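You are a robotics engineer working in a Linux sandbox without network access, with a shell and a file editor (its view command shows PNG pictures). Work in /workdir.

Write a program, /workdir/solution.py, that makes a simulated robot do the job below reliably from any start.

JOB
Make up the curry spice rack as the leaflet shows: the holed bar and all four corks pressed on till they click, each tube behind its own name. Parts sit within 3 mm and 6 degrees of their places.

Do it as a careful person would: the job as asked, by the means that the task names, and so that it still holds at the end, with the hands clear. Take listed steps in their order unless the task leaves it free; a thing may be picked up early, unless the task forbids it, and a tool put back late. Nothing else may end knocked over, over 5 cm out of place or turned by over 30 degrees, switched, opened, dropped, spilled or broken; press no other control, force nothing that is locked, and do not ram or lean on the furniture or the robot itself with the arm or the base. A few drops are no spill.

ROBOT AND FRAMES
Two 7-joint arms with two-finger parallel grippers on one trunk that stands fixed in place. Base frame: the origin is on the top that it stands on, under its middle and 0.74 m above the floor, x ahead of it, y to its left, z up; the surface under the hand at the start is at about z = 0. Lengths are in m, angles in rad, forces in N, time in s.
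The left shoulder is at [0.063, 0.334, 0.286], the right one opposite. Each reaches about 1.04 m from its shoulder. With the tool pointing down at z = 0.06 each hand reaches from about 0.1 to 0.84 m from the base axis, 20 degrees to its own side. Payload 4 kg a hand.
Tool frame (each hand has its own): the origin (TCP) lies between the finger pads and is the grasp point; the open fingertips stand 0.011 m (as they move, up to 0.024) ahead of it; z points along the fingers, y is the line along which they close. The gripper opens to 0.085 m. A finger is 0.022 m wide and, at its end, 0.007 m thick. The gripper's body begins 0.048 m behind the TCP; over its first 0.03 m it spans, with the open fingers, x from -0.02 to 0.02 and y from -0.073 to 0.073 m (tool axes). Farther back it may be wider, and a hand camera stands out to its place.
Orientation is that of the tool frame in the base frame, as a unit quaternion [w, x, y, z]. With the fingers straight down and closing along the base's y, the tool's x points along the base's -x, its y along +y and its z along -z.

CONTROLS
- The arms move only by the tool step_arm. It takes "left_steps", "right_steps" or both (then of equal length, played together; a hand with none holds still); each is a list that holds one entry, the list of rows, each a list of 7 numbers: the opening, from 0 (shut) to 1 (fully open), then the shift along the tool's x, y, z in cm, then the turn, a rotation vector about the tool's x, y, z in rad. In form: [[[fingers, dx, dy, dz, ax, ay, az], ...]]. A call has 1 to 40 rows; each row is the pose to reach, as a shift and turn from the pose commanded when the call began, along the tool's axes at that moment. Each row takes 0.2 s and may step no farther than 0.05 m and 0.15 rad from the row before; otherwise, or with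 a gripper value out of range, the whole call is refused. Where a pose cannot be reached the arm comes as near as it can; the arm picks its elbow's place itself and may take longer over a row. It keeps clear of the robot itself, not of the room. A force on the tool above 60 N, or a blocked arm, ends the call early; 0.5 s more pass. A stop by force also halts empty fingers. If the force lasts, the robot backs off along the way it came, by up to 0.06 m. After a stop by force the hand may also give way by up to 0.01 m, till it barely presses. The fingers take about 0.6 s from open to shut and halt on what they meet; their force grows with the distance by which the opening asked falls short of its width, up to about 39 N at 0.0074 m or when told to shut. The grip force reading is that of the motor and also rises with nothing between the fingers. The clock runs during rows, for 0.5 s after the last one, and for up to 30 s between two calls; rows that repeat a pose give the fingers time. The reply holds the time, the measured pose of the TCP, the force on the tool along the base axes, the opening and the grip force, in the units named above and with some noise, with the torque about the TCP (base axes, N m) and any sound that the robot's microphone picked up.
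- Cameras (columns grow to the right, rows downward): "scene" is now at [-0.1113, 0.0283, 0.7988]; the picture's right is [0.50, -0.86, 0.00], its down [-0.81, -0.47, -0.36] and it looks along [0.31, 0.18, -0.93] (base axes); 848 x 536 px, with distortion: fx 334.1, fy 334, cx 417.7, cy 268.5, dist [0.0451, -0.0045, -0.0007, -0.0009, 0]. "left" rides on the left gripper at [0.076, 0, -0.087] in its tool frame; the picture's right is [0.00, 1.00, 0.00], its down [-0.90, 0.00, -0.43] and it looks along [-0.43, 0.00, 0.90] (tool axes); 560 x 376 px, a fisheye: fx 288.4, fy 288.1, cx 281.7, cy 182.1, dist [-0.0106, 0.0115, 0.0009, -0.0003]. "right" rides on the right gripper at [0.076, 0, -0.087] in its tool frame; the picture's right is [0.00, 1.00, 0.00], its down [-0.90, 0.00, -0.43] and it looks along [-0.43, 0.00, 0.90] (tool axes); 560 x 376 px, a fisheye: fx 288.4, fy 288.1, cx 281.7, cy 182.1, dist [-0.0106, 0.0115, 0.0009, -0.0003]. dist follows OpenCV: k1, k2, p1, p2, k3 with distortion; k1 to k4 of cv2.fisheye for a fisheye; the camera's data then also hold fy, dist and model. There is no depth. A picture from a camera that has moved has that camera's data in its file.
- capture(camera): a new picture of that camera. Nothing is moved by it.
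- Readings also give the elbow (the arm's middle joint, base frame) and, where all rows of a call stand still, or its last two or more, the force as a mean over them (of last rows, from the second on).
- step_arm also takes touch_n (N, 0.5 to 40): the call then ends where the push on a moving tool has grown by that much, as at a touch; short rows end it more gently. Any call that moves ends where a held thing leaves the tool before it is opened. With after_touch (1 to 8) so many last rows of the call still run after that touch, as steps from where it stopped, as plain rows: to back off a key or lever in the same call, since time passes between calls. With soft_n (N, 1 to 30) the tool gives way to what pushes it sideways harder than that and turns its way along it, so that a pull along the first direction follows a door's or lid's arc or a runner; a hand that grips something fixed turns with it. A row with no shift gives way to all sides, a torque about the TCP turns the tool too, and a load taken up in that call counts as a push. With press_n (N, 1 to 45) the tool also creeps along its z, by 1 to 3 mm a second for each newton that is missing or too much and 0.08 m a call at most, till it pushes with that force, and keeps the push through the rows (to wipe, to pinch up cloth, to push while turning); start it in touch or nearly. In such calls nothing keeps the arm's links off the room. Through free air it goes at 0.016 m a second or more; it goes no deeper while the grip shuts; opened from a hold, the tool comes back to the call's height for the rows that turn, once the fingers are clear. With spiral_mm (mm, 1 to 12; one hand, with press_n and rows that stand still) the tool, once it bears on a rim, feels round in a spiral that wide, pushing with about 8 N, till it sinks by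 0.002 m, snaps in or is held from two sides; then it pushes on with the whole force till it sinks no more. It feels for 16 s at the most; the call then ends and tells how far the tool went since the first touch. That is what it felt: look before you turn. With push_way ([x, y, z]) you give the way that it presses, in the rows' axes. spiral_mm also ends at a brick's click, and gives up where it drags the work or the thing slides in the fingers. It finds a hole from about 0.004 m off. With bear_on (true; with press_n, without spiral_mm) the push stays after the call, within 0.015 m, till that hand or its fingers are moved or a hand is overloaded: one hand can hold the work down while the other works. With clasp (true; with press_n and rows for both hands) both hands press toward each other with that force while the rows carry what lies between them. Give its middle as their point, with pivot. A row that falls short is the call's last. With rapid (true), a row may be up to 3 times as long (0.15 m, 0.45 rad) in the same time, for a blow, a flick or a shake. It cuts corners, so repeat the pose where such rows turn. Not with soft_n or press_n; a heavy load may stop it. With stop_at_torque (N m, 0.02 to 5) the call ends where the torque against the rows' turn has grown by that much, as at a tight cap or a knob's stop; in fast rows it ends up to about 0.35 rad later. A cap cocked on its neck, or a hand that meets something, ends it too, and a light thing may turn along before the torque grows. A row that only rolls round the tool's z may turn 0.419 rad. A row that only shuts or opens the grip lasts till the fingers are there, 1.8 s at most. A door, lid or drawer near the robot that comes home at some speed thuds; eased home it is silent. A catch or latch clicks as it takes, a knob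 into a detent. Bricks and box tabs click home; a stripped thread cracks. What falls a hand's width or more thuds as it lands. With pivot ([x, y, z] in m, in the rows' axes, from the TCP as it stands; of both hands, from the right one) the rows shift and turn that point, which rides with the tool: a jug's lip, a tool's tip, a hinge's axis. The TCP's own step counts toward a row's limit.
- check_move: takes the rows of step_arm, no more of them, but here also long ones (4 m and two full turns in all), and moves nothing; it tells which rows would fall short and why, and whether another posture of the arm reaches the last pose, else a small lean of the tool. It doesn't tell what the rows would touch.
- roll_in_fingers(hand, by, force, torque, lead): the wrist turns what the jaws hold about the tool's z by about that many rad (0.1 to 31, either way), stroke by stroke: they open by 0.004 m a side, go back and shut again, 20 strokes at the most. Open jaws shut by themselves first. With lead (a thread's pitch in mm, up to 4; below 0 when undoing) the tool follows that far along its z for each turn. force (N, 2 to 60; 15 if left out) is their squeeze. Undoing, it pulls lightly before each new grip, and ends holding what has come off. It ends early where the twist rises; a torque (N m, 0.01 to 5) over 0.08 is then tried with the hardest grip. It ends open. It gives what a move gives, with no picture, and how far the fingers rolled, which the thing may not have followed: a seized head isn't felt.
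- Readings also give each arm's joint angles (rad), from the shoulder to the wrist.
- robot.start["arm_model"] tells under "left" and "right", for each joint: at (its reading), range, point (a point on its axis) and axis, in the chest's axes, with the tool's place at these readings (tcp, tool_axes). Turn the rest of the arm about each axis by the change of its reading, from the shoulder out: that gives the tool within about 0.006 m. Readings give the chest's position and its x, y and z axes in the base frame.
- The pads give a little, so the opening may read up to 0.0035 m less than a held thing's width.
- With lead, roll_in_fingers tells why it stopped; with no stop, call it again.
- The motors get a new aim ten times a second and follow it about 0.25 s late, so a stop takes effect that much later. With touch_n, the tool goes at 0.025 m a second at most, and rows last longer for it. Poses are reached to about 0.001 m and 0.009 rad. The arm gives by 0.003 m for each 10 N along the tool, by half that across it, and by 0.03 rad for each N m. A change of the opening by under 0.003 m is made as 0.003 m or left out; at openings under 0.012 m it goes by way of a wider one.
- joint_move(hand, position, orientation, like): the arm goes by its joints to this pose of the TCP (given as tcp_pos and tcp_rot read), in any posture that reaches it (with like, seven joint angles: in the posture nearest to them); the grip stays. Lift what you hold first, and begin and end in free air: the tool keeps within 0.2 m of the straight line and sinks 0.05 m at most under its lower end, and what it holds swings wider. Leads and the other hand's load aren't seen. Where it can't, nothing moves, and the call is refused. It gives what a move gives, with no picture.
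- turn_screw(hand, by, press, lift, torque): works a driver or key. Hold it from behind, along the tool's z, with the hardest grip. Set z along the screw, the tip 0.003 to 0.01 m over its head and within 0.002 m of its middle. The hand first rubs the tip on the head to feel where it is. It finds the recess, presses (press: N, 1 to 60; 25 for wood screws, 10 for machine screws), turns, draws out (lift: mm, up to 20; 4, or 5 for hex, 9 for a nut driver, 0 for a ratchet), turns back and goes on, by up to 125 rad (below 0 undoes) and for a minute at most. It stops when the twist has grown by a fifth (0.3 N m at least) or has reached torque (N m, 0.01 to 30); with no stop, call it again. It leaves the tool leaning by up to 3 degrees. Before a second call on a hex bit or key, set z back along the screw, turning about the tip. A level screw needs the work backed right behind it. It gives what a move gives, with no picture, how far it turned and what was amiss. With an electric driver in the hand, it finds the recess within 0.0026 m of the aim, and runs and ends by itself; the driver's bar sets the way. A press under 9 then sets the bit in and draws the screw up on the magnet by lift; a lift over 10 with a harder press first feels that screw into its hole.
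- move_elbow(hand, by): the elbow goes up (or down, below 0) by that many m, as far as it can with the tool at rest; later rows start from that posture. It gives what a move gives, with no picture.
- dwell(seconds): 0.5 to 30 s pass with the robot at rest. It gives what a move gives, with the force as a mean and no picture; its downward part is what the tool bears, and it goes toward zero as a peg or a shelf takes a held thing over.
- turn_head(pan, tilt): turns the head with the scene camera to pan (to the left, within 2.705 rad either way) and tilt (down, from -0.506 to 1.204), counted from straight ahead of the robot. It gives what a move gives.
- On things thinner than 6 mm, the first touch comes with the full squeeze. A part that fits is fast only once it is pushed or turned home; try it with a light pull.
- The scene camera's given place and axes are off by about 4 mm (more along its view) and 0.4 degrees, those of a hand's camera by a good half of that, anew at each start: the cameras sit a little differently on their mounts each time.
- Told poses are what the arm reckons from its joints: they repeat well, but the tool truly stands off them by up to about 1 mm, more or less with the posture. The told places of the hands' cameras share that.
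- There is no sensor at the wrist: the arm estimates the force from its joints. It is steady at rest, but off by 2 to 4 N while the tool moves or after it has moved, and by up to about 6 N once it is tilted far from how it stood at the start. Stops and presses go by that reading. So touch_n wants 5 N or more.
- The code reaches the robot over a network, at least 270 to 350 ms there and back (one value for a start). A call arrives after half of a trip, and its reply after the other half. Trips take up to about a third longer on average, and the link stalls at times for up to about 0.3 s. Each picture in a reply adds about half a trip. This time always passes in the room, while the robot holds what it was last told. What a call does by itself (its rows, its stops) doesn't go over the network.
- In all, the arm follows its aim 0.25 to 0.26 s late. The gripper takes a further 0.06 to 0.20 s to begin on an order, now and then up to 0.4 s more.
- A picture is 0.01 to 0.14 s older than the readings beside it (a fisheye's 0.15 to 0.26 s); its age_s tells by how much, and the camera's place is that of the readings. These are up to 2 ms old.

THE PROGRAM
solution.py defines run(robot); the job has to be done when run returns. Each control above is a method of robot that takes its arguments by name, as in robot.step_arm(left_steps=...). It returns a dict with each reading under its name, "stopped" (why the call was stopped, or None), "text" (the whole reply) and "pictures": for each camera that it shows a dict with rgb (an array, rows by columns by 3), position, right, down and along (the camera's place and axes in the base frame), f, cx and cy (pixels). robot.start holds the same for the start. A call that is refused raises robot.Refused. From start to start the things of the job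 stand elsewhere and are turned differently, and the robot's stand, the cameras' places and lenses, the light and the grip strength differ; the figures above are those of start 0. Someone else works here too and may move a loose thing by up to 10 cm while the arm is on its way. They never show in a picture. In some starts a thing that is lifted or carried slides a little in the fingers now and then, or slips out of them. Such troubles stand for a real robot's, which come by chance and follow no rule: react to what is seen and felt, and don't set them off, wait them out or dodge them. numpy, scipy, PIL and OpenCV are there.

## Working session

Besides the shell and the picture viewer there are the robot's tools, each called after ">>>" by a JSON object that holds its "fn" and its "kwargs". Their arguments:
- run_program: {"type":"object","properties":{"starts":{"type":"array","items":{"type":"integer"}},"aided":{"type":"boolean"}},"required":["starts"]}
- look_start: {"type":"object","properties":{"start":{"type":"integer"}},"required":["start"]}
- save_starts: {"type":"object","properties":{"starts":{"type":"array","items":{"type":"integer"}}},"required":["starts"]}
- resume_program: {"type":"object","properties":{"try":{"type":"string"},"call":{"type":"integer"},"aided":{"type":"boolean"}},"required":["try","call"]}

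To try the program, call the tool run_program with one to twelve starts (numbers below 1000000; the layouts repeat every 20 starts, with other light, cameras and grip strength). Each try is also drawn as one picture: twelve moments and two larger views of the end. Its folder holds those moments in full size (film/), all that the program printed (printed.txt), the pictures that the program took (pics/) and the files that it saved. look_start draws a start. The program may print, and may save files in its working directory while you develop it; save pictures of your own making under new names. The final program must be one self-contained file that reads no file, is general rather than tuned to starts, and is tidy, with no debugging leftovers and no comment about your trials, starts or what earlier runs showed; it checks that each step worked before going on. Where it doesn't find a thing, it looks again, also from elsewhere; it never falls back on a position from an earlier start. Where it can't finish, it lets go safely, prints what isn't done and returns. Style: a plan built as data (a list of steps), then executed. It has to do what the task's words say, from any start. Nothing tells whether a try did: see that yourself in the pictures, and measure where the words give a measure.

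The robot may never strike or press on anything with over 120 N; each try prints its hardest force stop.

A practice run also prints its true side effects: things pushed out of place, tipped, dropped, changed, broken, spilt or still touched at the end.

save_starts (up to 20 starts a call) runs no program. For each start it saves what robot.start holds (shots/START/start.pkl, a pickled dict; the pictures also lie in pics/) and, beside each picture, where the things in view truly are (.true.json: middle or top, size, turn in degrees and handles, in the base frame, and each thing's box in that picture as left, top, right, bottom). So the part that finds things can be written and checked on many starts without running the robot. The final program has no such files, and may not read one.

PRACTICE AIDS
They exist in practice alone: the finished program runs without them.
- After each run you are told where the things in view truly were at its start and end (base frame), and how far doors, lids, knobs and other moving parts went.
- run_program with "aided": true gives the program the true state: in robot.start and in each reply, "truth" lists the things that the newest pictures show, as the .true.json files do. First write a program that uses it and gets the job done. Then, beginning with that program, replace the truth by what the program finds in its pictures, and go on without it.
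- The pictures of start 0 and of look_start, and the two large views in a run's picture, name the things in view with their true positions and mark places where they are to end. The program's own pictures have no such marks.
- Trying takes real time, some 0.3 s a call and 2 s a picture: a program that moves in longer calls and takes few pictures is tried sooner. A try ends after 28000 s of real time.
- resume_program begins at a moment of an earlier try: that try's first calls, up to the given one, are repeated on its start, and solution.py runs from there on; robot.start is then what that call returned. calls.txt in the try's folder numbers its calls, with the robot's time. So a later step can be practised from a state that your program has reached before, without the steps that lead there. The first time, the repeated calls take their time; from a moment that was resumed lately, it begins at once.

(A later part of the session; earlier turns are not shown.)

```bash
cd /workdir && ls dev runs && cat dev/build.sh && wc -l dev/p*.py && cat dev/p1_geometry.py
```

```text
dev:
base.py
build.sh
bundle.py
mont.py
mounts.py
p1_geometry.py
p2_view.py
p3_hand.py
p4_world.py
p5_job.py
p9_dev.py
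t_scene.py

runs:
002_start1
003_start2
004_start2
005_start2
006_start2
#!/bin/bash
cd /workdir
if [ "$1" = final ]; then cat dev/p[1-8]_*.py | grep -v '# DEV$' > solution.py; else cat dev/p[1-9]_*.py > solution.py; fi
python3 -c "import solution"
  280 dev/p1_geometry.py
  260 dev/p2_view.py
  158 dev/p3_hand.py
  123 dev/p4_world.py
  370 dev/p5_job.py
   39 dev/p9_dev.py
 1230 total
"""Makes up the curry spice rack: the holed bar, the four tubes, the four corks.

The scene camera finds the things roughly, by colour. The hand cameras, which are
first calibrated on the rack, measure them finely by fitting their edges.
"""
import itertools
from collections import namedtuple
from functools import lru_cache

import cv2
import numpy as np
from scipy.optimize import least_squares
from scipy.spatial.transform import Rotation

PI = np.pi
inv = np.linalg.inv
norm = np.linalg.norm


# ---------------------------------------------------------------- geometry

def wrap(angle):
    return (angle + PI) % (2 * PI) - PI


def frame(xyz=(0, 0, 0), yaw=0.0, pitch=0.0):
    """A 4 x 4 pose: turned by pitch about y, then by yaw about z."""
    c, s, cp, sp = np.cos(yaw), np.sin(yaw), np.cos(pitch), np.sin(pitch)
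    return np.array([[c * cp, -s, c * sp, xyz[0]], [s * cp, c, s * sp, xyz[1]],
                     [-sp, 0, cp, xyz[2]], [0, 0, 0, 1.0]])


def twist(values):
    """The pose made of a shift (three values) and a rotation vector (three more)."""
    pose = frame(values[:3])
    pose[:3, :3] = cv2.Rodrigues(np.array(values[3:], float))[0]
    return pose


def shifted(pose, by):
    return frame(by) @ pose


def nudged(pose, values):
    """The pose shifted along, and turned in place about, the base axes."""
    moved = shifted(pose, values[:3])
    moved[:3, :3] = twist(values)[:3, :3] @ pose[:3, :3]
    return moved


def apply(pose, points):
    return np.asarray(points, float) @ pose[:3, :3].T + pose[:3, 3]


def yaw_of(pose):
    return np.arctan2(-pose[0, 1], pose[1, 1])


def turn_of(pose):
    return Rotation.from_matrix(pose[:3, :3]).as_rotvec()


# ---------------------------------------------------------------- the parts

# An upright prism: middle (x, y), half sides a and b, corner radius r, from z0 to z1.
# Its lower and upper edges are drawn in by bevel0 and bevel1.
Prism = namedtuple("Prism", "x y a b r z0 z1 bevel0 bevel1", defaults=(0, 0))
# Solids hide what is behind them, glass does not; marks (holes, patches) show at their z1.
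# spots tells, by colour, points that have that colour.
Shape = namedtuple("Shape", "solids marks spots glass", defaults=([], {}, []))


def disc(x, radius, z0, z1, *bevels):
    return Prism(x, 0, radius, radius, radius, z0, z1, *bevels)


def grid(xs, ys, z):
    return [(x, y, z) for x in xs for y in ys]


def circle(radius, z, count=8):
    return [(radius * np.cos(a), radius * np.sin(a), z) for a in np.arange(count) * 2 * PI / count]


def border(a, b, z):
    return grid(np.linspace(-0.8, 0.8, 5) * a, (-b, b), z) + grid((-a, a), (-b / 3, 0, b / 3), z)


SPICES = ("turmeric", "chilli", "cumin", "cardamom")
HOLE_X = (-0.057, -0.019, 0.019, 0.057)
WEB_X = (-0.076, -0.038, 0, 0.038, 0.076)
POST_X = (-0.086, 0.086)
BLOCK_X = (-0.078, -0.026, 0.026, 0.078)
PATCH_Y = -0.027
RACK_TOP, POCKET_FLOOR, POST_TOP, PIN_TOP = 0.022, 0.012, 0.070, 0.080
BLOCK_TOP, BLOCK_FLOOR = 0.030, 0.005
BAR_HEIGHT, TUBE_HEIGHT, SPICE_HEIGHT = 0.012, 0.115, 0.089
CORK_HEIGHT, PLUG_HEIGHT = 0.026, 0.013
BAR_WIDTH, TUBE_RADIUS, CAP_RADIUS, PLUG_RADIUS = 0.044, 0.0125, 0.0144, 0.0104
LEAFLET_LEAN, LEAFLET_LENGTH = 0.52, 0.305

RACK = Shape(
    [Prism(0, 0, 0.100, 0.037, 0.008, 0, RACK_TOP)]
    + [disc(x, 0.0075, RACK_TOP, POST_TOP) for x in POST_X],
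    [disc(x, 0.0133, POCKET_FLOOR, RACK_TOP) for x in HOLE_X]
    + [Prism(x, PATCH_Y, 0.012, 0.006, 0, RACK_TOP, RACK_TOP) for x in HOLE_X],
    {"pine": grid(WEB_X + (-0.094, 0.094), (-0.029, -0.015, 0.015, 0.029), RACK_TOP),
     "brown": grid(HOLE_X, (-0.004, 0.004), RACK_TOP),
     "table": border(0.115, 0.052, 0.012),
     **{spice: grid((x - 0.005, x + 0.005), (PATCH_Y,), RACK_TOP)
        for spice, x in zip(SPICES, HOLE_X)}})
BAR = Shape(
    [Prism(0, 0, 0.100, BAR_WIDTH / 2, 0.0085, 0, BAR_HEIGHT, 0.0002, 0.0002)],
    [disc(x, 0.0134, 0, BAR_HEIGHT) for x in HOLE_X]
    + [disc(x, r, BAR_HEIGHT, BAR_HEIGHT) for x in POST_X for r in (0.0038, 0.0078)],
    {"brown": grid(WEB_X + (-0.094, 0.094), (-0.015, 0.015), BAR_HEIGHT),
     "shade": grid(HOLE_X, (-0.003, 0.003), BAR_HEIGHT / 2),
     "table": border(0.110, 0.032, BAR_HEIGHT / 2)})
BLOCK = Shape(
    [Prism(0, 0, 0.1103, 0.0301, 0.004, 0, BLOCK_TOP)], [],
    {"pale": border(0.102, 0.022, BLOCK_TOP), "table": border(0.126, 0.046, 0.018)})
TUBES = {spice: Shape(
    [disc(0, TUBE_RADIUS, 0, SPICE_HEIGHT, 0.001, 0.0006)], [],
    {spice: [(0, 0, z) for z in (0.008, 0.02, 0.03, 0.04, 0.05, SPICE_HEIGHT)]},
    [disc(0, TUBE_RADIUS, SPICE_HEIGHT, TUBE_HEIGHT, 0, 0.0003)]) for spice in SPICES + ("spice",)}
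CORK = Shape(
    [disc(0, CAP_RADIUS, PLUG_HEIGHT, CORK_HEIGHT, 0.0002, 0.0008),
     disc(0, PLUG_RADIUS, 0, PLUG_HEIGHT, 0.0012)], [],
    {"brown": circle(0.008, 0.020) + circle(0.003, 0.020, 3), "table": circle(0.024, 0.016, 12)})
TIN = Shape(
    [disc(0, 0.047, 0, 0.120)], [],
    {"white": circle(0.033, 0.120), "pale": circle(0.035, 0.030) + circle(0.035, 0.075),
     "table": [(x, y, z) for x, y, z in circle(0.060, 0, 16) if x < -0.03]})
# The leaflet is a sheet in its y-z plane that leans back by LEAFLET_LEAN.
LEAFLET = Shape(
    [Prism(0.004, 0, 0.004, 0.212, 0, 0, LEAFLET_LENGTH)], [],
    {"white": grid((0,), np.linspace(-0.2, 0.2, 7), 0.008)
     + [(0, y, z) for y in (-0.202, 0.202) for z in (0.08, 0.16, 0.24)],
     "dim": [(0, y, z) for y in (-0.22, 0.22) for z in (0.008, 0.08, 0.16)],
     "table": grid((0,), np.linspace(-0.2, 0.2, 7), -0.010)})
ARM_FOOT = Shape([disc(0, 0.055, 0, 0.34)])
CAMERA_STAND = Shape([disc(0, 0.053, 0, 0.05)] + [
    Prism(x, 0, a, b, 0, z0, z1) for x, a, b, z0, z1 in [
        (-0.012, 0.088, 0.027, 0.04, 0.10), (-0.030, 0.040, 0.020, 0.10, 0.20),
        (-0.067, 0.045, 0.020, 0.20, 0.35), (-0.125, 0.060, 0.020, 0.35, 0.60)]])

FACES = np.array([(np.cos(a), np.sin(a), 0) for a in np.arange(24) * PI / 12]
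                 + [(0, 0, 1), (0, 0, -1)])


@lru_cache(maxsize=None)
def face_offsets(prism):
    """How far each of FACES lies from the origin, for the planes that bound a prism."""
    side = FACES[:-2, :2]
    reach = side @ (prism.x, prism.y) + abs(side) @ (prism.a - prism.r, prism.b - prism.r)
    return np.append(reach + prism.r, (prism.z1, -prism.z0))


@lru_cache(maxsize=None)
def outline(prism, spacing=0.002):
    """Points round a prism at z = 0, and their outward normals."""
    a, b, r = prism.a - prism.r, prism.b - prism.r, prism.r
    count = max(1, round(PI * r / 2 / spacing))
    rows = []
    for angle in np.linspace(0, 2 * PI, 4 * count, endpoint=False) + PI / 4 / count:
        c, s = np.cos(angle), np.sin(angle)
        rows.append((np.sign(c) * a + r * c, np.sign(s) * b + r * s, 0, c, s, 0))
    for sign in (-1, 1):
        rows += [(x, sign * prism.b, 0, 0, sign, 0)
                 for x in np.linspace(-a, a, round(1.4 * a / spacing) + 1)[1:-1]]
        rows += [(sign * prism.a, y, 0, sign, 0, 0)
                 for y in np.linspace(-b, b, round(2 * b / spacing) + 1)[1:-1]]
    rows = np.array(rows)
    return rows[:, :3] + (prism.x, prism.y, 0), rows[:, 3:]


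class Thing:
    """A shape at a pose. One that sits on a holder goes where the holder goes."""

    def __init__(self, name, shape, pose, holder=None):
        self.name, self.shape = name, shape
        self.local, self.holder = pose, holder

    @property
    def pose(self):
        return self.local if self.holder is None else self.holder.pose @ self.local

    @property
    def place(self):
        return self.pose[:3, 3]

    def hulls(self, spacing=0.005):
        """For each of its prisms, points on the two ends and half way up."""
        return [apply(self.pose, np.vstack([outline(prism, spacing)[0] + (0, 0, z)
                                            for z in np.linspace(prism.z0, prism.z1, 3)]))
                for prism in self.shape.solids + self.shape.glass]

    def distance(self, points):
        """About how far the nearest of the points is from the thing; below zero inside it."""
        heights = apply(inv(self.pose), points) @ FACES.T
        return min((heights - face_offsets(prism)).max(-1).min()
                   for prism in self.shape.solids + self.shape.glass)

    def hides(self, eye, points, grown):
        """Which of the points the thing, grown by that much, hides from the eye."""
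        back = inv(self.pose)
        start = apply(back, points) @ FACES.T
        slope = apply(back, eye) @ FACES.T - start + 1e-12
        hidden = np.zeros(len(start), bool)
        for solid in self.shape.solids:
            cross = (face_offsets(solid) + grown - start) / slope
            hidden |= (np.where(slope < 0, cross, 0).max(1, initial=0)
                       < np.where(slope > 0, cross, 1).min(1, initial=1))
        return hidden

    def edges(self, eye):
        """Points on the edges that would show from the eye, and their directions."""
        pose, up = self.pose, np.array([0, 0, 1.0])
        eye = apply(inv(pose), eye)
        points, directions = [], []
        for prism in self.shape.solids + self.shape.glass + self.shape.marks:
            solid = prism not in self.shape.marks
            ring, outward = outline(prism)
            sight = eye - ring - prism.z1 * up
            wall = (prism.z1 - prism.z0) * (sight * outward).sum(1) / (sight ** 2).sum(1)
            wall = wall if solid else -wall
            # Of a wall that is seen at a graze, only the outer edge can be told.
            distinct = (wall <= 0) | (wall > 0.014)
            ends = [(prism.z1, prism.bevel1, eye[2] > prism.z1)]
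            if prism in self.shape.solids:
                ends.append((prism.z0, prism.bevel0, eye[2] < prism.z0))
            for z, bevel, face_shows in ends:
                keep = distinct | (not face_shows)
                points.append((ring - bevel * outward + z * up)[keep])
                directions.append(np.cross(up, outward)[keep])
            away = eye[:2] - (prism.x, prism.y)
            if solid and prism.a == prism.r and norm(away) > 1.2 * prism.r:
                heights = np.arange(prism.z0 + 0.003, prism.z1 - 0.001, 0.0025)
                for sign in (-1, 1):
                    angle = np.arctan2(away[1], away[0]) + sign * np.arccos(prism.r / norm(away))
                    foot = (prism.x + prism.r * np.cos(angle), prism.r * np.sin(angle), 0)
                    points.append(foot + heights[:, None] * up)
                    directions.append(np.tile(up, (len(heights), 1)))
        return apply(pose, np.vstack(points)), np.vstack(directions) @ pose[:3, :3].T


def tip_reach(opening):
    """How far the fingertips stand ahead of the TCP at an opening."""
    return 0.057 * np.sqrt(1 - (opening / 0.114 - 0.103) ** 2) - 0.0327


def gripper_shape(opening):
    """The fingers, their links and the palm, in the tool frame."""
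    half, tip = opening / 2, tip_reach(opening)
    outer = min(half + 0.045, 0.075)
    spans = [(0.011, half, half + 0.008, tip - 0.010, tip),
             (0.011, half, half + 0.014, tip - 0.038, tip - 0.010),
             (0.015, half, half + 0.030, tip - 0.052, tip - 0.036),
             (0.020, min(half + 0.002, 0.4 * half + 0.008), outer, -0.052, tip - 0.045)]
    solids = [Prism(0, sign * (y0 + y1) / 2, a, (y1 - y0) / 2, 0, z0, z1)
              for a, y0, y1, z0, z1 in spans for sign in (-1, 1)]
    return Shape(solids + [Prism(0, 0, 0.020, 0.073, 0, -0.078, -0.048)], [])


@lru_cache(maxsize=None)
def hand_points(opening):
    """Points all over the gripper, the hand camera and the wrist, in the tool frame."""
    prisms = gripper_shape(opening).solids + [
        Prism(0.078, 0, 0.027, 0.022, 0, -0.135, -0.070), disc(0, 0.047, -0.36, -0.085),
        Prism(0.050, 0, 0.030, 0.047, 0.01, -0.19, -0.145)]
    return np.vstack([outline(prism, 0.012)[0] + (0, 0, z) for prism in prisms
                      for z in np.linspace(prism.z0, prism.z1, int((prism.z1 - prism.z0) / 0.02) + 2)])


def size_of(shape):
    """How far the shape reaches from its origin."""
    return max(((abs(p.x) + p.a) ** 2 + p.b ** 2 + p.z1 ** 2) ** 0.5
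               for p in shape.solids + shape.glass)
```

```bash
cd /workdir && cat dev/p2_view.py dev/p3_hand.py
```

```text
# ---------------------------------------------------------------- pictures

def sample(image, pixels, outside=0.0):
    """The image's values at pixel places, an array that ends in (column, row)."""
    flat = np.clip(pixels, -9, 9999).astype(np.float32).reshape(-1, 2)
    padded = np.resize(flat, (len(flat) // 1024 + 1, 1024, 2))
    values = cv2.remap(image, padded, None, cv2.INTER_LINEAR, borderValue=(outside,) * 4)
    values = values.reshape(-1, *image.shape[2:])[:len(flat)]
    return values.reshape(pixels.shape[:-1] + image.shape[2:])


def ramp(values, zero, one):
    return np.clip((values - zero) / (one - zero), 0, 1)


def colour_maps(rgb):
    """For each colour, how well each pixel has it. The blue table top is the reference."""
    red, green, blue = np.moveaxis(np.log(rgb + 8), -1, 0)
    warmth, tint, light = red - blue, green - (red + blue) / 2, green
    lit = (rgb[..., 2] > 50) & (abs(tint) < 0.12)
    table = lit & (warmth < np.percentile(warmth[lit], 10) + 0.18)
    warmth, tint, light = (v - np.median(v[table]) for v in (warmth, tint, light))
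    wooden = ramp(warmth, 0.45, 0.80)
    white = ramp(light, 0.35, 0.60) * ramp(warmth, 0.85, 0.65)
    brown = wooden * ramp(light, 0.25, -0.05) * ramp(abs(tint - 0.1 * warmth), 0.40, 0.28)
    return {
        "table": ramp(warmth, 0.32, 0.18) * ramp(light, -1.8, -1.3),
        "pine": wooden * ramp(light, -0.35, 0.0) * ramp(abs(tint), 0.40, 0.25),
        "brown": brown,
        "shade": ramp(light, -0.9, -1.5),
        "pale": ramp(warmth, 0.14, 0.26) * ramp(warmth, 0.85, 0.65) * ramp(light, -0.7, -0.4),
        "white": white,
        "dim": 1 - white,
        "turmeric": wooden * ramp(tint, 0.10, 0.25) * ramp(light, -0.45, -0.15)
        * ramp(tint - 0.38 * warmth, 0.04, -0.04),
        "chilli": ramp(warmth, 0.4, 0.7) * ramp(tint, -0.05, -0.18),
        "spice": np.maximum(wooden, ramp(tint, 0.10, 0.22)),
        "cumin": brown,
        "cardamom": ramp(tint, 0.10, 0.22) * ramp(tint - 0.33 * warmth, -0.05, 0.05)}


class View:
    """A picture with its camera. mount corrects the camera's told pose."""

    def __init__(self, picture, mount=np.eye(4), gripper=None):
        self.lens, self.mount, self.gripper = picture, mount, gripper
        self.told = frame(picture["position"])
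        self.told[:3, :3] = np.column_stack([picture[k] for k in ("right", "down", "along")])
        self.rgb = cv2.GaussianBlur(np.asarray(picture["rgb"], np.float32), (0, 0), 0.6)
        self.colours = colour_maps(self.rgb)

    @property
    def eye(self):
        return (self.told @ self.mount)[:3, 3]

    def project(self, points):
        x, y, z = np.moveaxis(apply(inv(self.told @ self.mount), points), -1, 0)
        k = self.lens["dist"]
        if self.lens["model"] == "fisheye":
            radius = np.hypot(x, y) + 1e-12
            angle = np.arctan2(radius, z)
            scale = angle * np.polyval([k[3], k[2], k[1], k[0], 1], angle ** 2) / radius
            u, v = x * scale, y * scale
        else:
            x, y = x / np.maximum(z, 0.01), y / np.maximum(z, 0.01)
            r2 = np.minimum(x * x + y * y, 4)
            scale = np.polyval([k[4], k[1], k[0], 1], r2)
            u = x * scale + 2 * k[2] * x * y + k[3] * (r2 + 2 * x * x)
            v = y * scale + 2 * k[3] * x * y + k[2] * (r2 + 2 * y * y)
        return np.stack([self.lens["f"] * u + self.lens["cx"],
                         self.lens["fy"] * v + self.lens["cy"]], -1)

    def shows(self, points, things=(), owner=None):
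        """Which points lie in the picture with no thing or finger before them."""
        pixels = self.project(points)
        size = np.array(self.rgb.shape[1::-1])
        shown = ((pixels > 4) & (pixels < size - 5)).all(1)
        shown &= norm(pixels - size / 2, axis=1) < 0.44 * norm(size)
        for thing in list(things) + ([self.gripper] if self.gripper else []):
            grown = -0.0004 if thing is owner else 0.0012
            shown[shown] = ~thing.hides(self.eye, points[shown], grown)
        return shown

    def covered(self, things):
        """A mask of the pixels that the things or the gripper take up."""
        height, width = self.rgb.shape[:2]
        mask = np.ones((height, width), np.uint8)
        cv2.circle(mask, (width // 2, height // 2), int(0.44 * np.hypot(width, height)), 0, -1)
        for thing in list(things) + ([self.gripper] if self.gripper else []):
            for hull in thing.hulls():
                hull = hull[hull[:, 2] < self.eye[2]]
                if len(hull):
                    pixels = np.clip(self.project(hull), -9999, 9999).round().astype(np.int32)
                    cv2.fillConvexPoly(mask, cv2.convexHull(pixels), 1)
        return cv2.dilate(mask, np.ones((3, 3))) > 0

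    def visible_edges(self, parts, others):
        found = []
        for part in parts:
            points, directions = part.edges(self.eye)
            shown = self.shows(points, set(parts) | set(others), part)
            found.append((points[shown], directions[shown]))
        return [np.vstack(column) for column in zip(*found)]

    def match_edges(self, points, directions, reach):
        """For each edge point: the picture's edge near it, its normal, and a weight."""
        pixels = self.project(points)
        along = self.project(points + 1e-4 * directions) - pixels
        along /= norm(along, axis=1, keepdims=True) + 1e-12
        across = along[:, ::-1] * (1, -1)
        steps = np.arange(-reach - 1, reach + 1.01, 0.5)
        lines = pixels[:, None] + steps[:, None] * across[:, None]
        profile = sum(sample(self.rgb, lines + k * along[:, None]) for k in (-1, 0, 1)) / 3
        slope = norm(profile[:, 2:] - profile[:, :-2], axis=2)
        before, here, after, steps = slope[:, :-2], slope[:, 1:-1], slope[:, 2:], steps[2:-2]
        peaks = here * ((here >= before) & (here > after))
        best = (np.sqrt(peaks) * np.exp(-(steps / reach) ** 2)).argmax(1)
        at = np.arange(len(best)), best
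        bend = np.minimum(before[at] - 2 * here[at] + after[at], -1e-6)
        offset = steps[best] + np.clip(0.25 * (before[at] - after[at]) / bend, -0.5, 0.5)
        return pixels + offset[:, None] * across, across, ramp(peaks[at], 4, 14)

    def edge_errors(self, points, match):
        pixels, across, _ = match
        return ((self.project(points) - pixels) * across).sum(1)


def robust(errors, weights, scale):
    """Residuals whose squares add up to a Cauchy loss."""
    return np.sign(errors) * scale * np.sqrt(weights * np.log1p((errors / scale) ** 2))


def spots_of(parts):
    """The coloured points of a thing (the first part) and of what sits on it, by colour."""
    spots = {}
    for part in parts:
        for colour, points in part.shape.spots.items():
            if part is parts[0] or colour not in ("table", "shade"):
                spots.setdefault(colour, []).append(apply(part.pose, points))
    return {colour: np.vstack(points) for colour, points in spots.items()}


def search(view, parts, others, area, turns, count=1):
    """The poses in an area (low and high corner) where the colours suit a thing best.

    Gives (score, pose) pairs, the best first; turns count from the thing's present yaw.
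    """
    root = parts[0]
    home = root.local
    cell = float(np.clip(view.eye[2] / 250, 0.0015, 0.003))
    spots = {colour: points - (*home[:2, 3], 0) for colour, points in spots_of(parts).items()}
    pad = int(max(norm(points[:, :2], axis=1).max() for points in spots.values()) / cell) + 2
    low, high = np.array(area, float)
    nx, ny = ((high - low) / cell).astype(int) + 1
    ground = np.zeros((nx + 2 * pad, ny + 2 * pad, 3))
    ground[..., :2] = low + (np.moveaxis(np.indices(ground.shape[:2]), 0, -1) - pad) * cell
    covered = view.covered(others)

    @lru_cache(maxsize=None)
    def pixels(z):
        return view.project(ground + (0, 0, z))

    @lru_cache(maxsize=None)
    def layer(colour, z):
        unseen = 0.75 if colour in ("table", "dim") else 0.3
        return sample(np.where(covered, np.float32(unseen), view.colours[colour]),
                      pixels(z), unseen)

    scores = []
    for turn in turns:
        score = np.zeros((nx, ny), np.float32)
        for colour, points in spots.items():
            turned = apply(frame(yaw=turn), points)
            cells = (turned[:, :2] / cell).round().astype(int) + pad
            total = sum(layer(colour, round(z, 3))[i:i + nx, j:j + ny]
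                        for (i, j), z in zip(cells, turned[:, 2]))
            score += min(len(points), 8) * np.log(0.1 + 0.9 * total / len(points))
        scores.append(cv2.blur(np.exp(score / sum(min(len(p), 8) for p in spots.values())), (3, 3)))
    scores = np.array(scores)
    places = ground[pad:-pad, pad:-pad]
    found = []
    for _ in range(count):
        k, i, j = np.unravel_index(scores.argmax(), scores.shape)
        near = norm(places - places[i, j], axis=2) < 0.024
        middle = places[near & (scores[k] >= scores[k, i, j] - 0.02)].mean(0)
        found.append((scores[k, i, j],
                      nudged(home, (*(middle[:2] - home[:2, 3]), 0, 0, 0, turns[k]))))
        scores[:, near] = 0
    return found


def fit(view, parts, others, freedom, pivot=None, reaches=(6, 4, 3, 2)):
    """Moves a thing (the first part) till its edges lie on the picture's.

    freedom tells how far it may well be off: three shifts, and three turns about the
    pivot, in its holder's axes. Gives the share of its edges that are met.
    """
    root, freedom = parts[0], np.array(freedom, float)
    start, free = root.local, freedom > 0
    middle = frame(start[:3, 3] if pivot is None else pivot)
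    rest = inv(middle) @ start
    state = np.zeros(free.sum())

    def put(values):
        move = np.zeros(6)
        move[free] = values * freedom[free]
        root.local = middle @ twist(move) @ rest

    for reach in reaches:
        points, directions = view.visible_edges(parts, others)
        if len(points) < 16:
            return 0.0
        match = view.match_edges(points, directions, reach)
        own = apply(inv(root.pose), points)

        def residuals(values):
            put(values)
            errors = view.edge_errors(apply(root.pose, own), match)
            return np.append(robust(errors, match[2], reach / 4), values)

        state = least_squares(residuals, state, method="lm", ftol=1e-4, max_nfev=100).x
        put(state)
    errors = view.edge_errors(apply(root.pose, own), match)
    return float(np.mean((abs(errors) < 0.9) * (match[2] > 0)))


def fit_mount(views, parts, others):
    """How a hand camera truly sits, from its pictures of one thing; and the worst match."""
    root = parts[0]
    start, state = root.local, np.zeros(9)
    spread = np.array([0.003] * 3 + [0.005] * 3 + [0.02, 0.02, 0.1])

    def put(values):
        values = values * spread
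        root.local = nudged(start, (values[6], values[7], 0, 0, 0, values[8]))
        for view in views:
            view.mount = twist(values[:6])

    def matched(view, reach):
        points, directions = view.visible_edges(parts, others)
        return view, apply(inv(root.pose), points), view.match_edges(points, directions, reach)

    def errors():
        return [(view.edge_errors(apply(root.pose, own), match), match[2])
                for view, own, match in matches]

    def residuals(values):
        put(values)
        return np.concatenate([robust(e, weights, scale) for e, weights in errors()] + [values])

    matches = []
    for view, root.local in views.items():
        matches.append(matched(view, 3))
    for scale in (3.0, 1.0, 0.5, 0.5):
        state = least_squares(residuals, state, method="lm", ftol=1e-5).x
        put(state)
        matches = [matched(view, 2) for view in views]
    return twist((state * spread)[:6]), min(np.mean(abs(e) < 0.9) for e, _ in errors())


# ---------------------------------------------------------------- the arms

class Setback(Exception):
    """A step didn't go as planned, and has to be begun again after a new look."""


MAX_OPENING = 0.085
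UPPER_ARM, FOREARM, WRIST = 0.4208, 0.3143, 0.3095
ROW_SHIFT, ROW_TURN, ROWS = 0.035, 0.13, 40
# The turn of the hand, from its camera facing the shoulder, with the most room both ways.
EASY_ROLL = 0.4
PARKED_AZIMUTH, PARKED_RADIUS, PARKED_HEIGHT = 1.3, 0.36, 0.36


def tool_pose(position, yaw, lean=0.0):
    """The tool pointing down, its fingers leaning by lean towards the heading yaw."""
    return frame(position, yaw, PI - lean)


def lean_of(tool):
    return np.arctan2(-tool[2, 0], -tool[2, 2])


def between(start, end, step=ROW_SHIFT):
    """Poses on the straight way, a row apart; the start is left out."""
    move = np.append(end[:3, 3] - start[:3, 3], turn_of(end @ inv(start)))
    count = int(max(norm(move[:3]) / step, norm(move[3:]) / ROW_TURN)) + 1
    return [nudged(start, move * k / count) for k in range(1, count + 1)]


class Hand:
    """One arm: its readings, the pose it was last told (aim), and its moves."""

    def __init__(self, robot, name):
        self.robot, self.name = robot, name
        self.side = 1 if name == "left" else -1
        joints = robot.start["arm_model"][name]["point"]
        self.shoulder = np.add((*joints[0][:2], joints[1][2]), robot.start["chest position"])
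        self.gripper = Thing("gripper", None, None)
        self.mount, self.opening, self.clicks = np.eye(4), MAX_OPENING, 0
        self.parking = self.from_polar(
            (self.side * PARKED_AZIMUTH, PARKED_RADIUS, PARKED_HEIGHT, 0, 0))
        self.read(robot.start)
        self.aim = self.pose

    def read(self, reply):
        w, x, y, z = reply[self.name + "_tcp_rot"]
        self.pose = frame(reply[self.name + "_tcp_pos"])
        self.pose[:3, :3] = Rotation.from_quat([x, y, z, w]).as_matrix()
        self.width = reply[self.name + "_gripper_width"]
        self.force = np.array(reply[self.name + "_ft_force"])
        self.gripper.shape, self.gripper.local = gripper_shape(self.width), self.pose

    def look(self):
        picture = self.robot.capture(camera=self.name)["pictures"][self.name]
        return View(picture, self.mount, Thing("gripper", self.gripper.shape, self.pose))

    def polar(self, tool):
        """Azimuth and radius of the wrist about the shoulder; height, roll and lean of the tool."""
        x, y, _ = apply(tool, (0, 0, -WRIST)) - self.shoulder
        azimuth = np.arctan2(y, x)
        roll = wrap(yaw_of(tool) - azimuth - PI + self.side * EASY_ROLL)
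        return np.array([azimuth, np.hypot(x, y), tool[2, 3], roll, lean_of(tool)])

    def from_polar(self, values):
        """The inverse of polar, with the radius kept within the arm's reach."""
        azimuth, radius, height, roll, lean = values
        tool = tool_pose((0, 0, height), roll + azimuth + PI - self.side * EASY_ROLL, lean)
        wrist = apply(tool, (0, 0, -WRIST)) - self.shoulder
        limits = np.sqrt(np.maximum(np.array([0.256, 0.718]) ** 2 - wrist[2] ** 2, 0.17 ** 2))
        radius = np.clip(radius, *limits)
        tool[:2, 3] = radius * np.array([np.cos(azimuth), np.sin(azimuth)]) - wrist[:2]
        return tool

    def strain(self, tool):
        """How awkward a pose is for the arm: 0 if easy, infinite if out of reach."""
        azimuth, radius, _, roll, lean = self.polar(tool)
        wrist = apply(tool, (0, 0, -WRIST)) - self.shoulder
        span = norm(wrist)
        if not 0.257 < span < 0.717 or radius < 0.17 or abs(roll) > 2.75 or abs(lean) > 1.0:
            return np.inf
        slope = np.arctan2(wrist[2], radius) - np.arccos(
            (FOREARM ** 2 + span ** 2 - UPPER_ARM ** 2) / (2 * FOREARM * span))
        bend = np.arccos(np.clip(frame(yaw=azimuth, pitch=-slope)[:3, 0] @ tool[:3, 2], -1, 1))
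        if bend > 1.9 or self.side * azimuth < -1.65:
            return np.inf
        return (ramp(span, 0.30, 0.257) + ramp(span, 0.55, 0.717) + 0.1 * abs(roll)
                + 2 * ramp(abs(roll), 2.0, 2.75) + ramp(-self.side * azimuth, 1.3, 1.65))

    def rows(self, poses):
        steps = [inv(self.aim) @ pose for pose in poses]
        rows = [[self.opening / MAX_OPENING, *(100 * s[:3, 3]), *turn_of(s)] for s in steps]
        return {self.name + "_steps": [np.array(rows).tolist()]}

    def can_follow(self, poses):
        try:
            return "fall short" not in self.robot.check_move(**self.rows(poses))["text"]
        except self.robot.Refused:
            return False

    def play(self, poses, **options):
        """Goes through the poses, one to a row. Gives why it was stopped, or None."""
        for first in range(0, len(poses), ROWS):
            batch = poses[first:first + ROWS]
            reply = self.robot.step_arm(**self.rows(batch), **options)
            self.read(reply)
            self.clicks += any(word in str(reply.get("heard")) for word in ("snap", "click"))
            self.aim = batch[-1].copy()
            if norm(self.pose[:3, 3] - self.aim[:3, 3]) > 0.0009:
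                self.aim[:3, 3] = self.pose[:3, 3]
            if norm(turn_of(inv(self.aim) @ self.pose)) > 0.008:
                self.aim[:3, :3] = self.pose[:3, :3]
            if reply["stopped"]:
                return reply["stopped"]
            if "press_n" not in options and not self.is_at(batch[-1], 0.025):
                return "the arm fell short"
        return None

    def is_at(self, pose, within):
        return (norm(self.pose[:3, 3] - pose[:3, 3]) < within
                and norm(turn_of(inv(pose) @ self.pose)) < 0.08)

    def follow(self, waypoints, step=ROW_SHIFT):
        """Goes through free air by straight stretches."""
        poses = [self.aim]
        for waypoint in waypoints:
            poses += between(poses[-1], waypoint, step)
        stopped = self.play(poses[1:])
        if stopped:
            raise Setback(f"the {self.name} hand didn't get through: {stopped}")

    def rise(self, by, step=0.015):
        self.follow([shifted(self.aim, (0, 0, by))], step)

    def feel(self, target, step=0.004, force=7.0):
        """Goes towards the target till it touches something. Tells whether it did."""
        return self.play(between(self.aim, target, step), touch_n=force) is not None

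    def push(self, force, rows=4, **options):
        """Pushes straight down with a force, from where the tool touches."""
        down = (-self.aim[2, :3]).tolist()
        self.play([self.aim] * rows, press_n=force, push_way=down, **options)

    def set_fingers(self, opening):
        self.opening = opening
        self.play([self.aim])

    def unwind(self):
        """Goes up and to the parking place by its joints, to have them all in mid range."""
        azimuth, radius, height, roll, lean = self.polar(self.pose)
        self.play(between(self.aim, self.from_polar((azimuth, radius, max(height, 0.38), roll, lean))))
        x, y, z, w = Rotation.from_matrix(self.parking[:3, :3]).as_quat().tolist()
        self.read(self.robot.joint_move(
            hand=self.name, position=self.parking[:3, 3].tolist(), orientation=[w, x, y, z],
            like=[-PARKED_AZIMUTH, 0.1, 0.0, 1.6, 0.0, 1.45, EASY_ROLL]))
        self.aim = self.pose
```

```bash
cd /workdir && cat dev/p4_world.py dev/p9_dev.py
```

```text
# ---------------------------------------------------------------- what is where

WORK_AREA = np.array([(-0.12, -0.62), (0.72, 0.68)])
ON_TABLE = (0.01, 0.01, 0, 0, 0, 0.1)
ROUND_ON_TABLE = (0.01, 0.01, 0, 0, 0, 0)
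ANY_TURN = np.arange(-36, 36) * PI / 36
HALF_TURN = np.arange(-18, 18) * PI / 36
# How a kind of thing is sought: its shape and tilt, the yaws to try, how it may be off,
# and the least product of colour score and edge match that is taken for it.
Kind = namedtuple("Kind", "shape pitch turns freedom least")
KINDS = {
    "leaflet": Kind(LEAFLET, LEAFLET_LEAN, np.arange(-15, 16) * 0.04, ON_TABLE, 0.30),
    "rack": Kind(RACK, 0, ANY_TURN, ON_TABLE, 0.35),
    "block": Kind(BLOCK, 0, HALF_TURN, ON_TABLE, 0.40),
    "bar": Kind(BAR, 0, HALF_TURN, ON_TABLE, 0.50),
    "cork": Kind(CORK, 0, [0.0], ROUND_ON_TABLE, 0.52),
    "tin": Kind(TIN, 0, [0.0], ROUND_ON_TABLE, 0.33)}


class Table:
    """The things on the table, as far as they have been seen."""

    def __init__(self, hands):
        self.fixed = [Thing("stand", CAMERA_STAND, frame())] + [
            Thing("arm", ARM_FOOT, frame((*hand.shoulder[:2], 0))) for hand in hands]
        self.things = []

    def named(self, name):
        return [thing for thing in self.things if thing.name == name]

    def loose(self, name):
        return [thing for thing in self.named(name) if thing.holder is None]

    def family(self, thing):
        """The thing and all that sits on it."""
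        return [thing] + [part for other in self.things if other.holder is thing
                          for part in self.family(other)]

    def others(self, parts):
        return [thing for thing in self.fixed + self.things if thing not in parts]

    def forget(self, thing):
        parts = self.family(thing)
        self.things = [other for other in self.things if other not in parts]

    def clearance(self, points, ignored=()):
        """How near the points come to any thing, up to 0.05 m."""
        gap = 0.05
        for thing in self.others(ignored):
            near = norm(points - thing.place, axis=1) < size_of(thing.shape) + gap
            if near.any():
                gap = min(gap, thing.distance(points[near]))
        return gap

    def refine(self, view, thing, reaches=(6, 4, 3, 2)):
        """Measures a thing that is about where it was. Tells whether its edges were met."""
        parts, before = self.family(thing), thing.local
        match = fit(view, parts, self.others(parts), KINDS[thing.name].freedom, reaches=reaches)
        log('refine', thing, match, before)  # DEV
        if match < 0.55:
            thing.local = before
        return match >= 0.55

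    def seek(self, view, thing, within=None):
        """Seeks a thing near its last place, or all over. Tells whether it was found."""
        kind, parts, before = KINDS[thing.name], self.family(thing), thing.local
        others = self.others(parts)
        area = WORK_AREA if within is None else thing.place[:2] + [[-within], [within]]
        reaches = (3, 2, 2) if view.gripper is None else (8, 5, 3, 2)
        best, best_pose = kind.least, before
        for score, thing.local in search(view, parts, others, area, kind.turns, 5):
            if score > best:
                match = fit(view, parts, others, kind.freedom, reaches=reaches)
                if score * match > best:
                    best, best_pose = score * match, thing.local
        thing.local = best_pose
        log('seek', thing, best, before)  # DEV
        return best_pose is not before

    def measure(self, view, thing):
        return self.refine(view, thing) or self.seek(view, thing, 0.04)

    def is_gone(self, view, thing):
        """Whether the bare table shows where the thing should be."""
        points = np.vstack([apply(thing.pose, spots) for colour, spots in thing.shape.spots.items()
                            if colour not in ("table", "shade", "dim")])
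        points = points[view.shows(points, self.others(self.family(thing)))]
        return len(points) > 5 and sample(view.colours["table"], view.project(points)).mean() > 0.4

    def discover(self, view, name):
        """Seeks one more thing of a kind. Tells whether there was one."""
        kind = KINDS[name]
        thing = Thing(name, kind.shape, frame(yaw=-PI / 2 * (name == "block"), pitch=kind.pitch))
        self.things.append(thing)
        if name == "block":
            self.things += [Thing("tube", TUBES["spice"], frame((x, 0, BLOCK_FLOOR)), thing)
                            for x in BLOCK_X]
        found = self.seek(view, thing) and (name != "block" or self.name_tubes(view))
        if not found:
            self.forget(thing)
        return found

    def name_tubes(self, view):
        """Tells the tubes in the block apart by the colours of their spices."""
        tubes = self.named("tube")
        body = [(x, y, z) for z in (0.032, 0.04, 0.048, 0.056, SPICE_HEIGHT)
                for x, y, _ in circle(TUBE_RADIUS * (0.5 if z == SPICE_HEIGHT else 1), z)]
        suits = np.zeros((len(tubes), len(SPICES)))
        for row, tube in zip(suits, tubes):
            points = apply(tube.pose, body)
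            points = points[view.shows(points, self.others([]), tube)]
            if len(points):
                row[:] = [sample(view.colours[s], view.project(points)).mean() for s in SPICES]
        ranked = sorted((-suits[range(len(tubes)), order].sum(), order)
                        for order in itertools.permutations(range(len(SPICES))))
        log('tubes', suits.round(2).tolist())  # DEV
        if ranked[1][0] - ranked[0][0] < 0.15:
            return False
        for tube, k in zip(tubes, ranked[0][1]):
            tube.name, tube.shape = SPICES[k], TUBES[SPICES[k]]
        return True




import pickle, time
TRUTH = []
CALLS = [0, 0.0]
def log(*a):
    if len(a) == 4 and isinstance(a[1], Thing):
        t, before = a[1], a[3]
        d = inv(before) @ t.local
        text = f'{a[0]} {t.name} q={a[2]:.2f} at {t.place.round(4)} d={((t.local - before)[:3, 3] * 1000).round(1)} r={np.degrees(turn_of(d)).round(1)}'
        h = {'rack': .04, 'bar': .006, 'cork': .013, 'block': .015, 'tin': .06}.get(t.name, .0575)
        c = apply(t.pose, (0, 0, h))
        m = [x for x in TRUTH if t.name in x['name'] and ('tin' in x['name']) == (t.name == 'tin')]
        if m and t.name != 'leaflet':
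            b = min(m, key=lambda x: norm(c - x['centre']))
            text += f" ERR {((c - b['centre']) * 1000).round(1)} yaw {np.degrees(wrap(2 * (yaw_of(t.pose) - np.radians(b['yaw']))) / 2):.1f} tilt {b['tilt']}/{np.degrees(np.arccos(min(1, t.pose[2, 2]))):.1f}"
        a = [text]
    print(f'[{CALLS[0]} {CALLS[1]:.0f}s]', *a)
class Spy:
    def __init__(s, r):
        s.r = r; s.start = r.start; s.Refused = r.Refused; s.last = r.start
        np.set_printoptions(suppress=True, linewidth=200)
    def __getattr__(s, n):
        def f(**kw):
            CALLS[0] += 1
            try: o = getattr(s.r, n)(**kw)
            except s.Refused as e:
                log('REFUSED', n, e); raise
            if 'time_s' in o: CALLS[1] = o['time_s']; s.last = o
            if n == 'capture':
                TRUTH[:] = o.get('truth', [])
                pickle.dump(({k: v for k, v in s.last.items() if k != 'pictures'}, o), open(f'cap{CALLS[0]:03d}.pkl', 'wb'))
            if n == 'check_move' and 'short' in o['text']: log('CHECK', o['text'][:250])
            st = o.get('stopped')
            if st and 'as much as was asked' not in st: log('STOPPED', st)
            if o.get('heard'): log('HEARD', o['heard'])
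            if 'spiral_mm' in kw: log('SPIRAL', [l for l in o['text'].split('\n') if not l.startswith(('left', 'right', 'chest', 'head', 'time'))])
            return o
        return f
```

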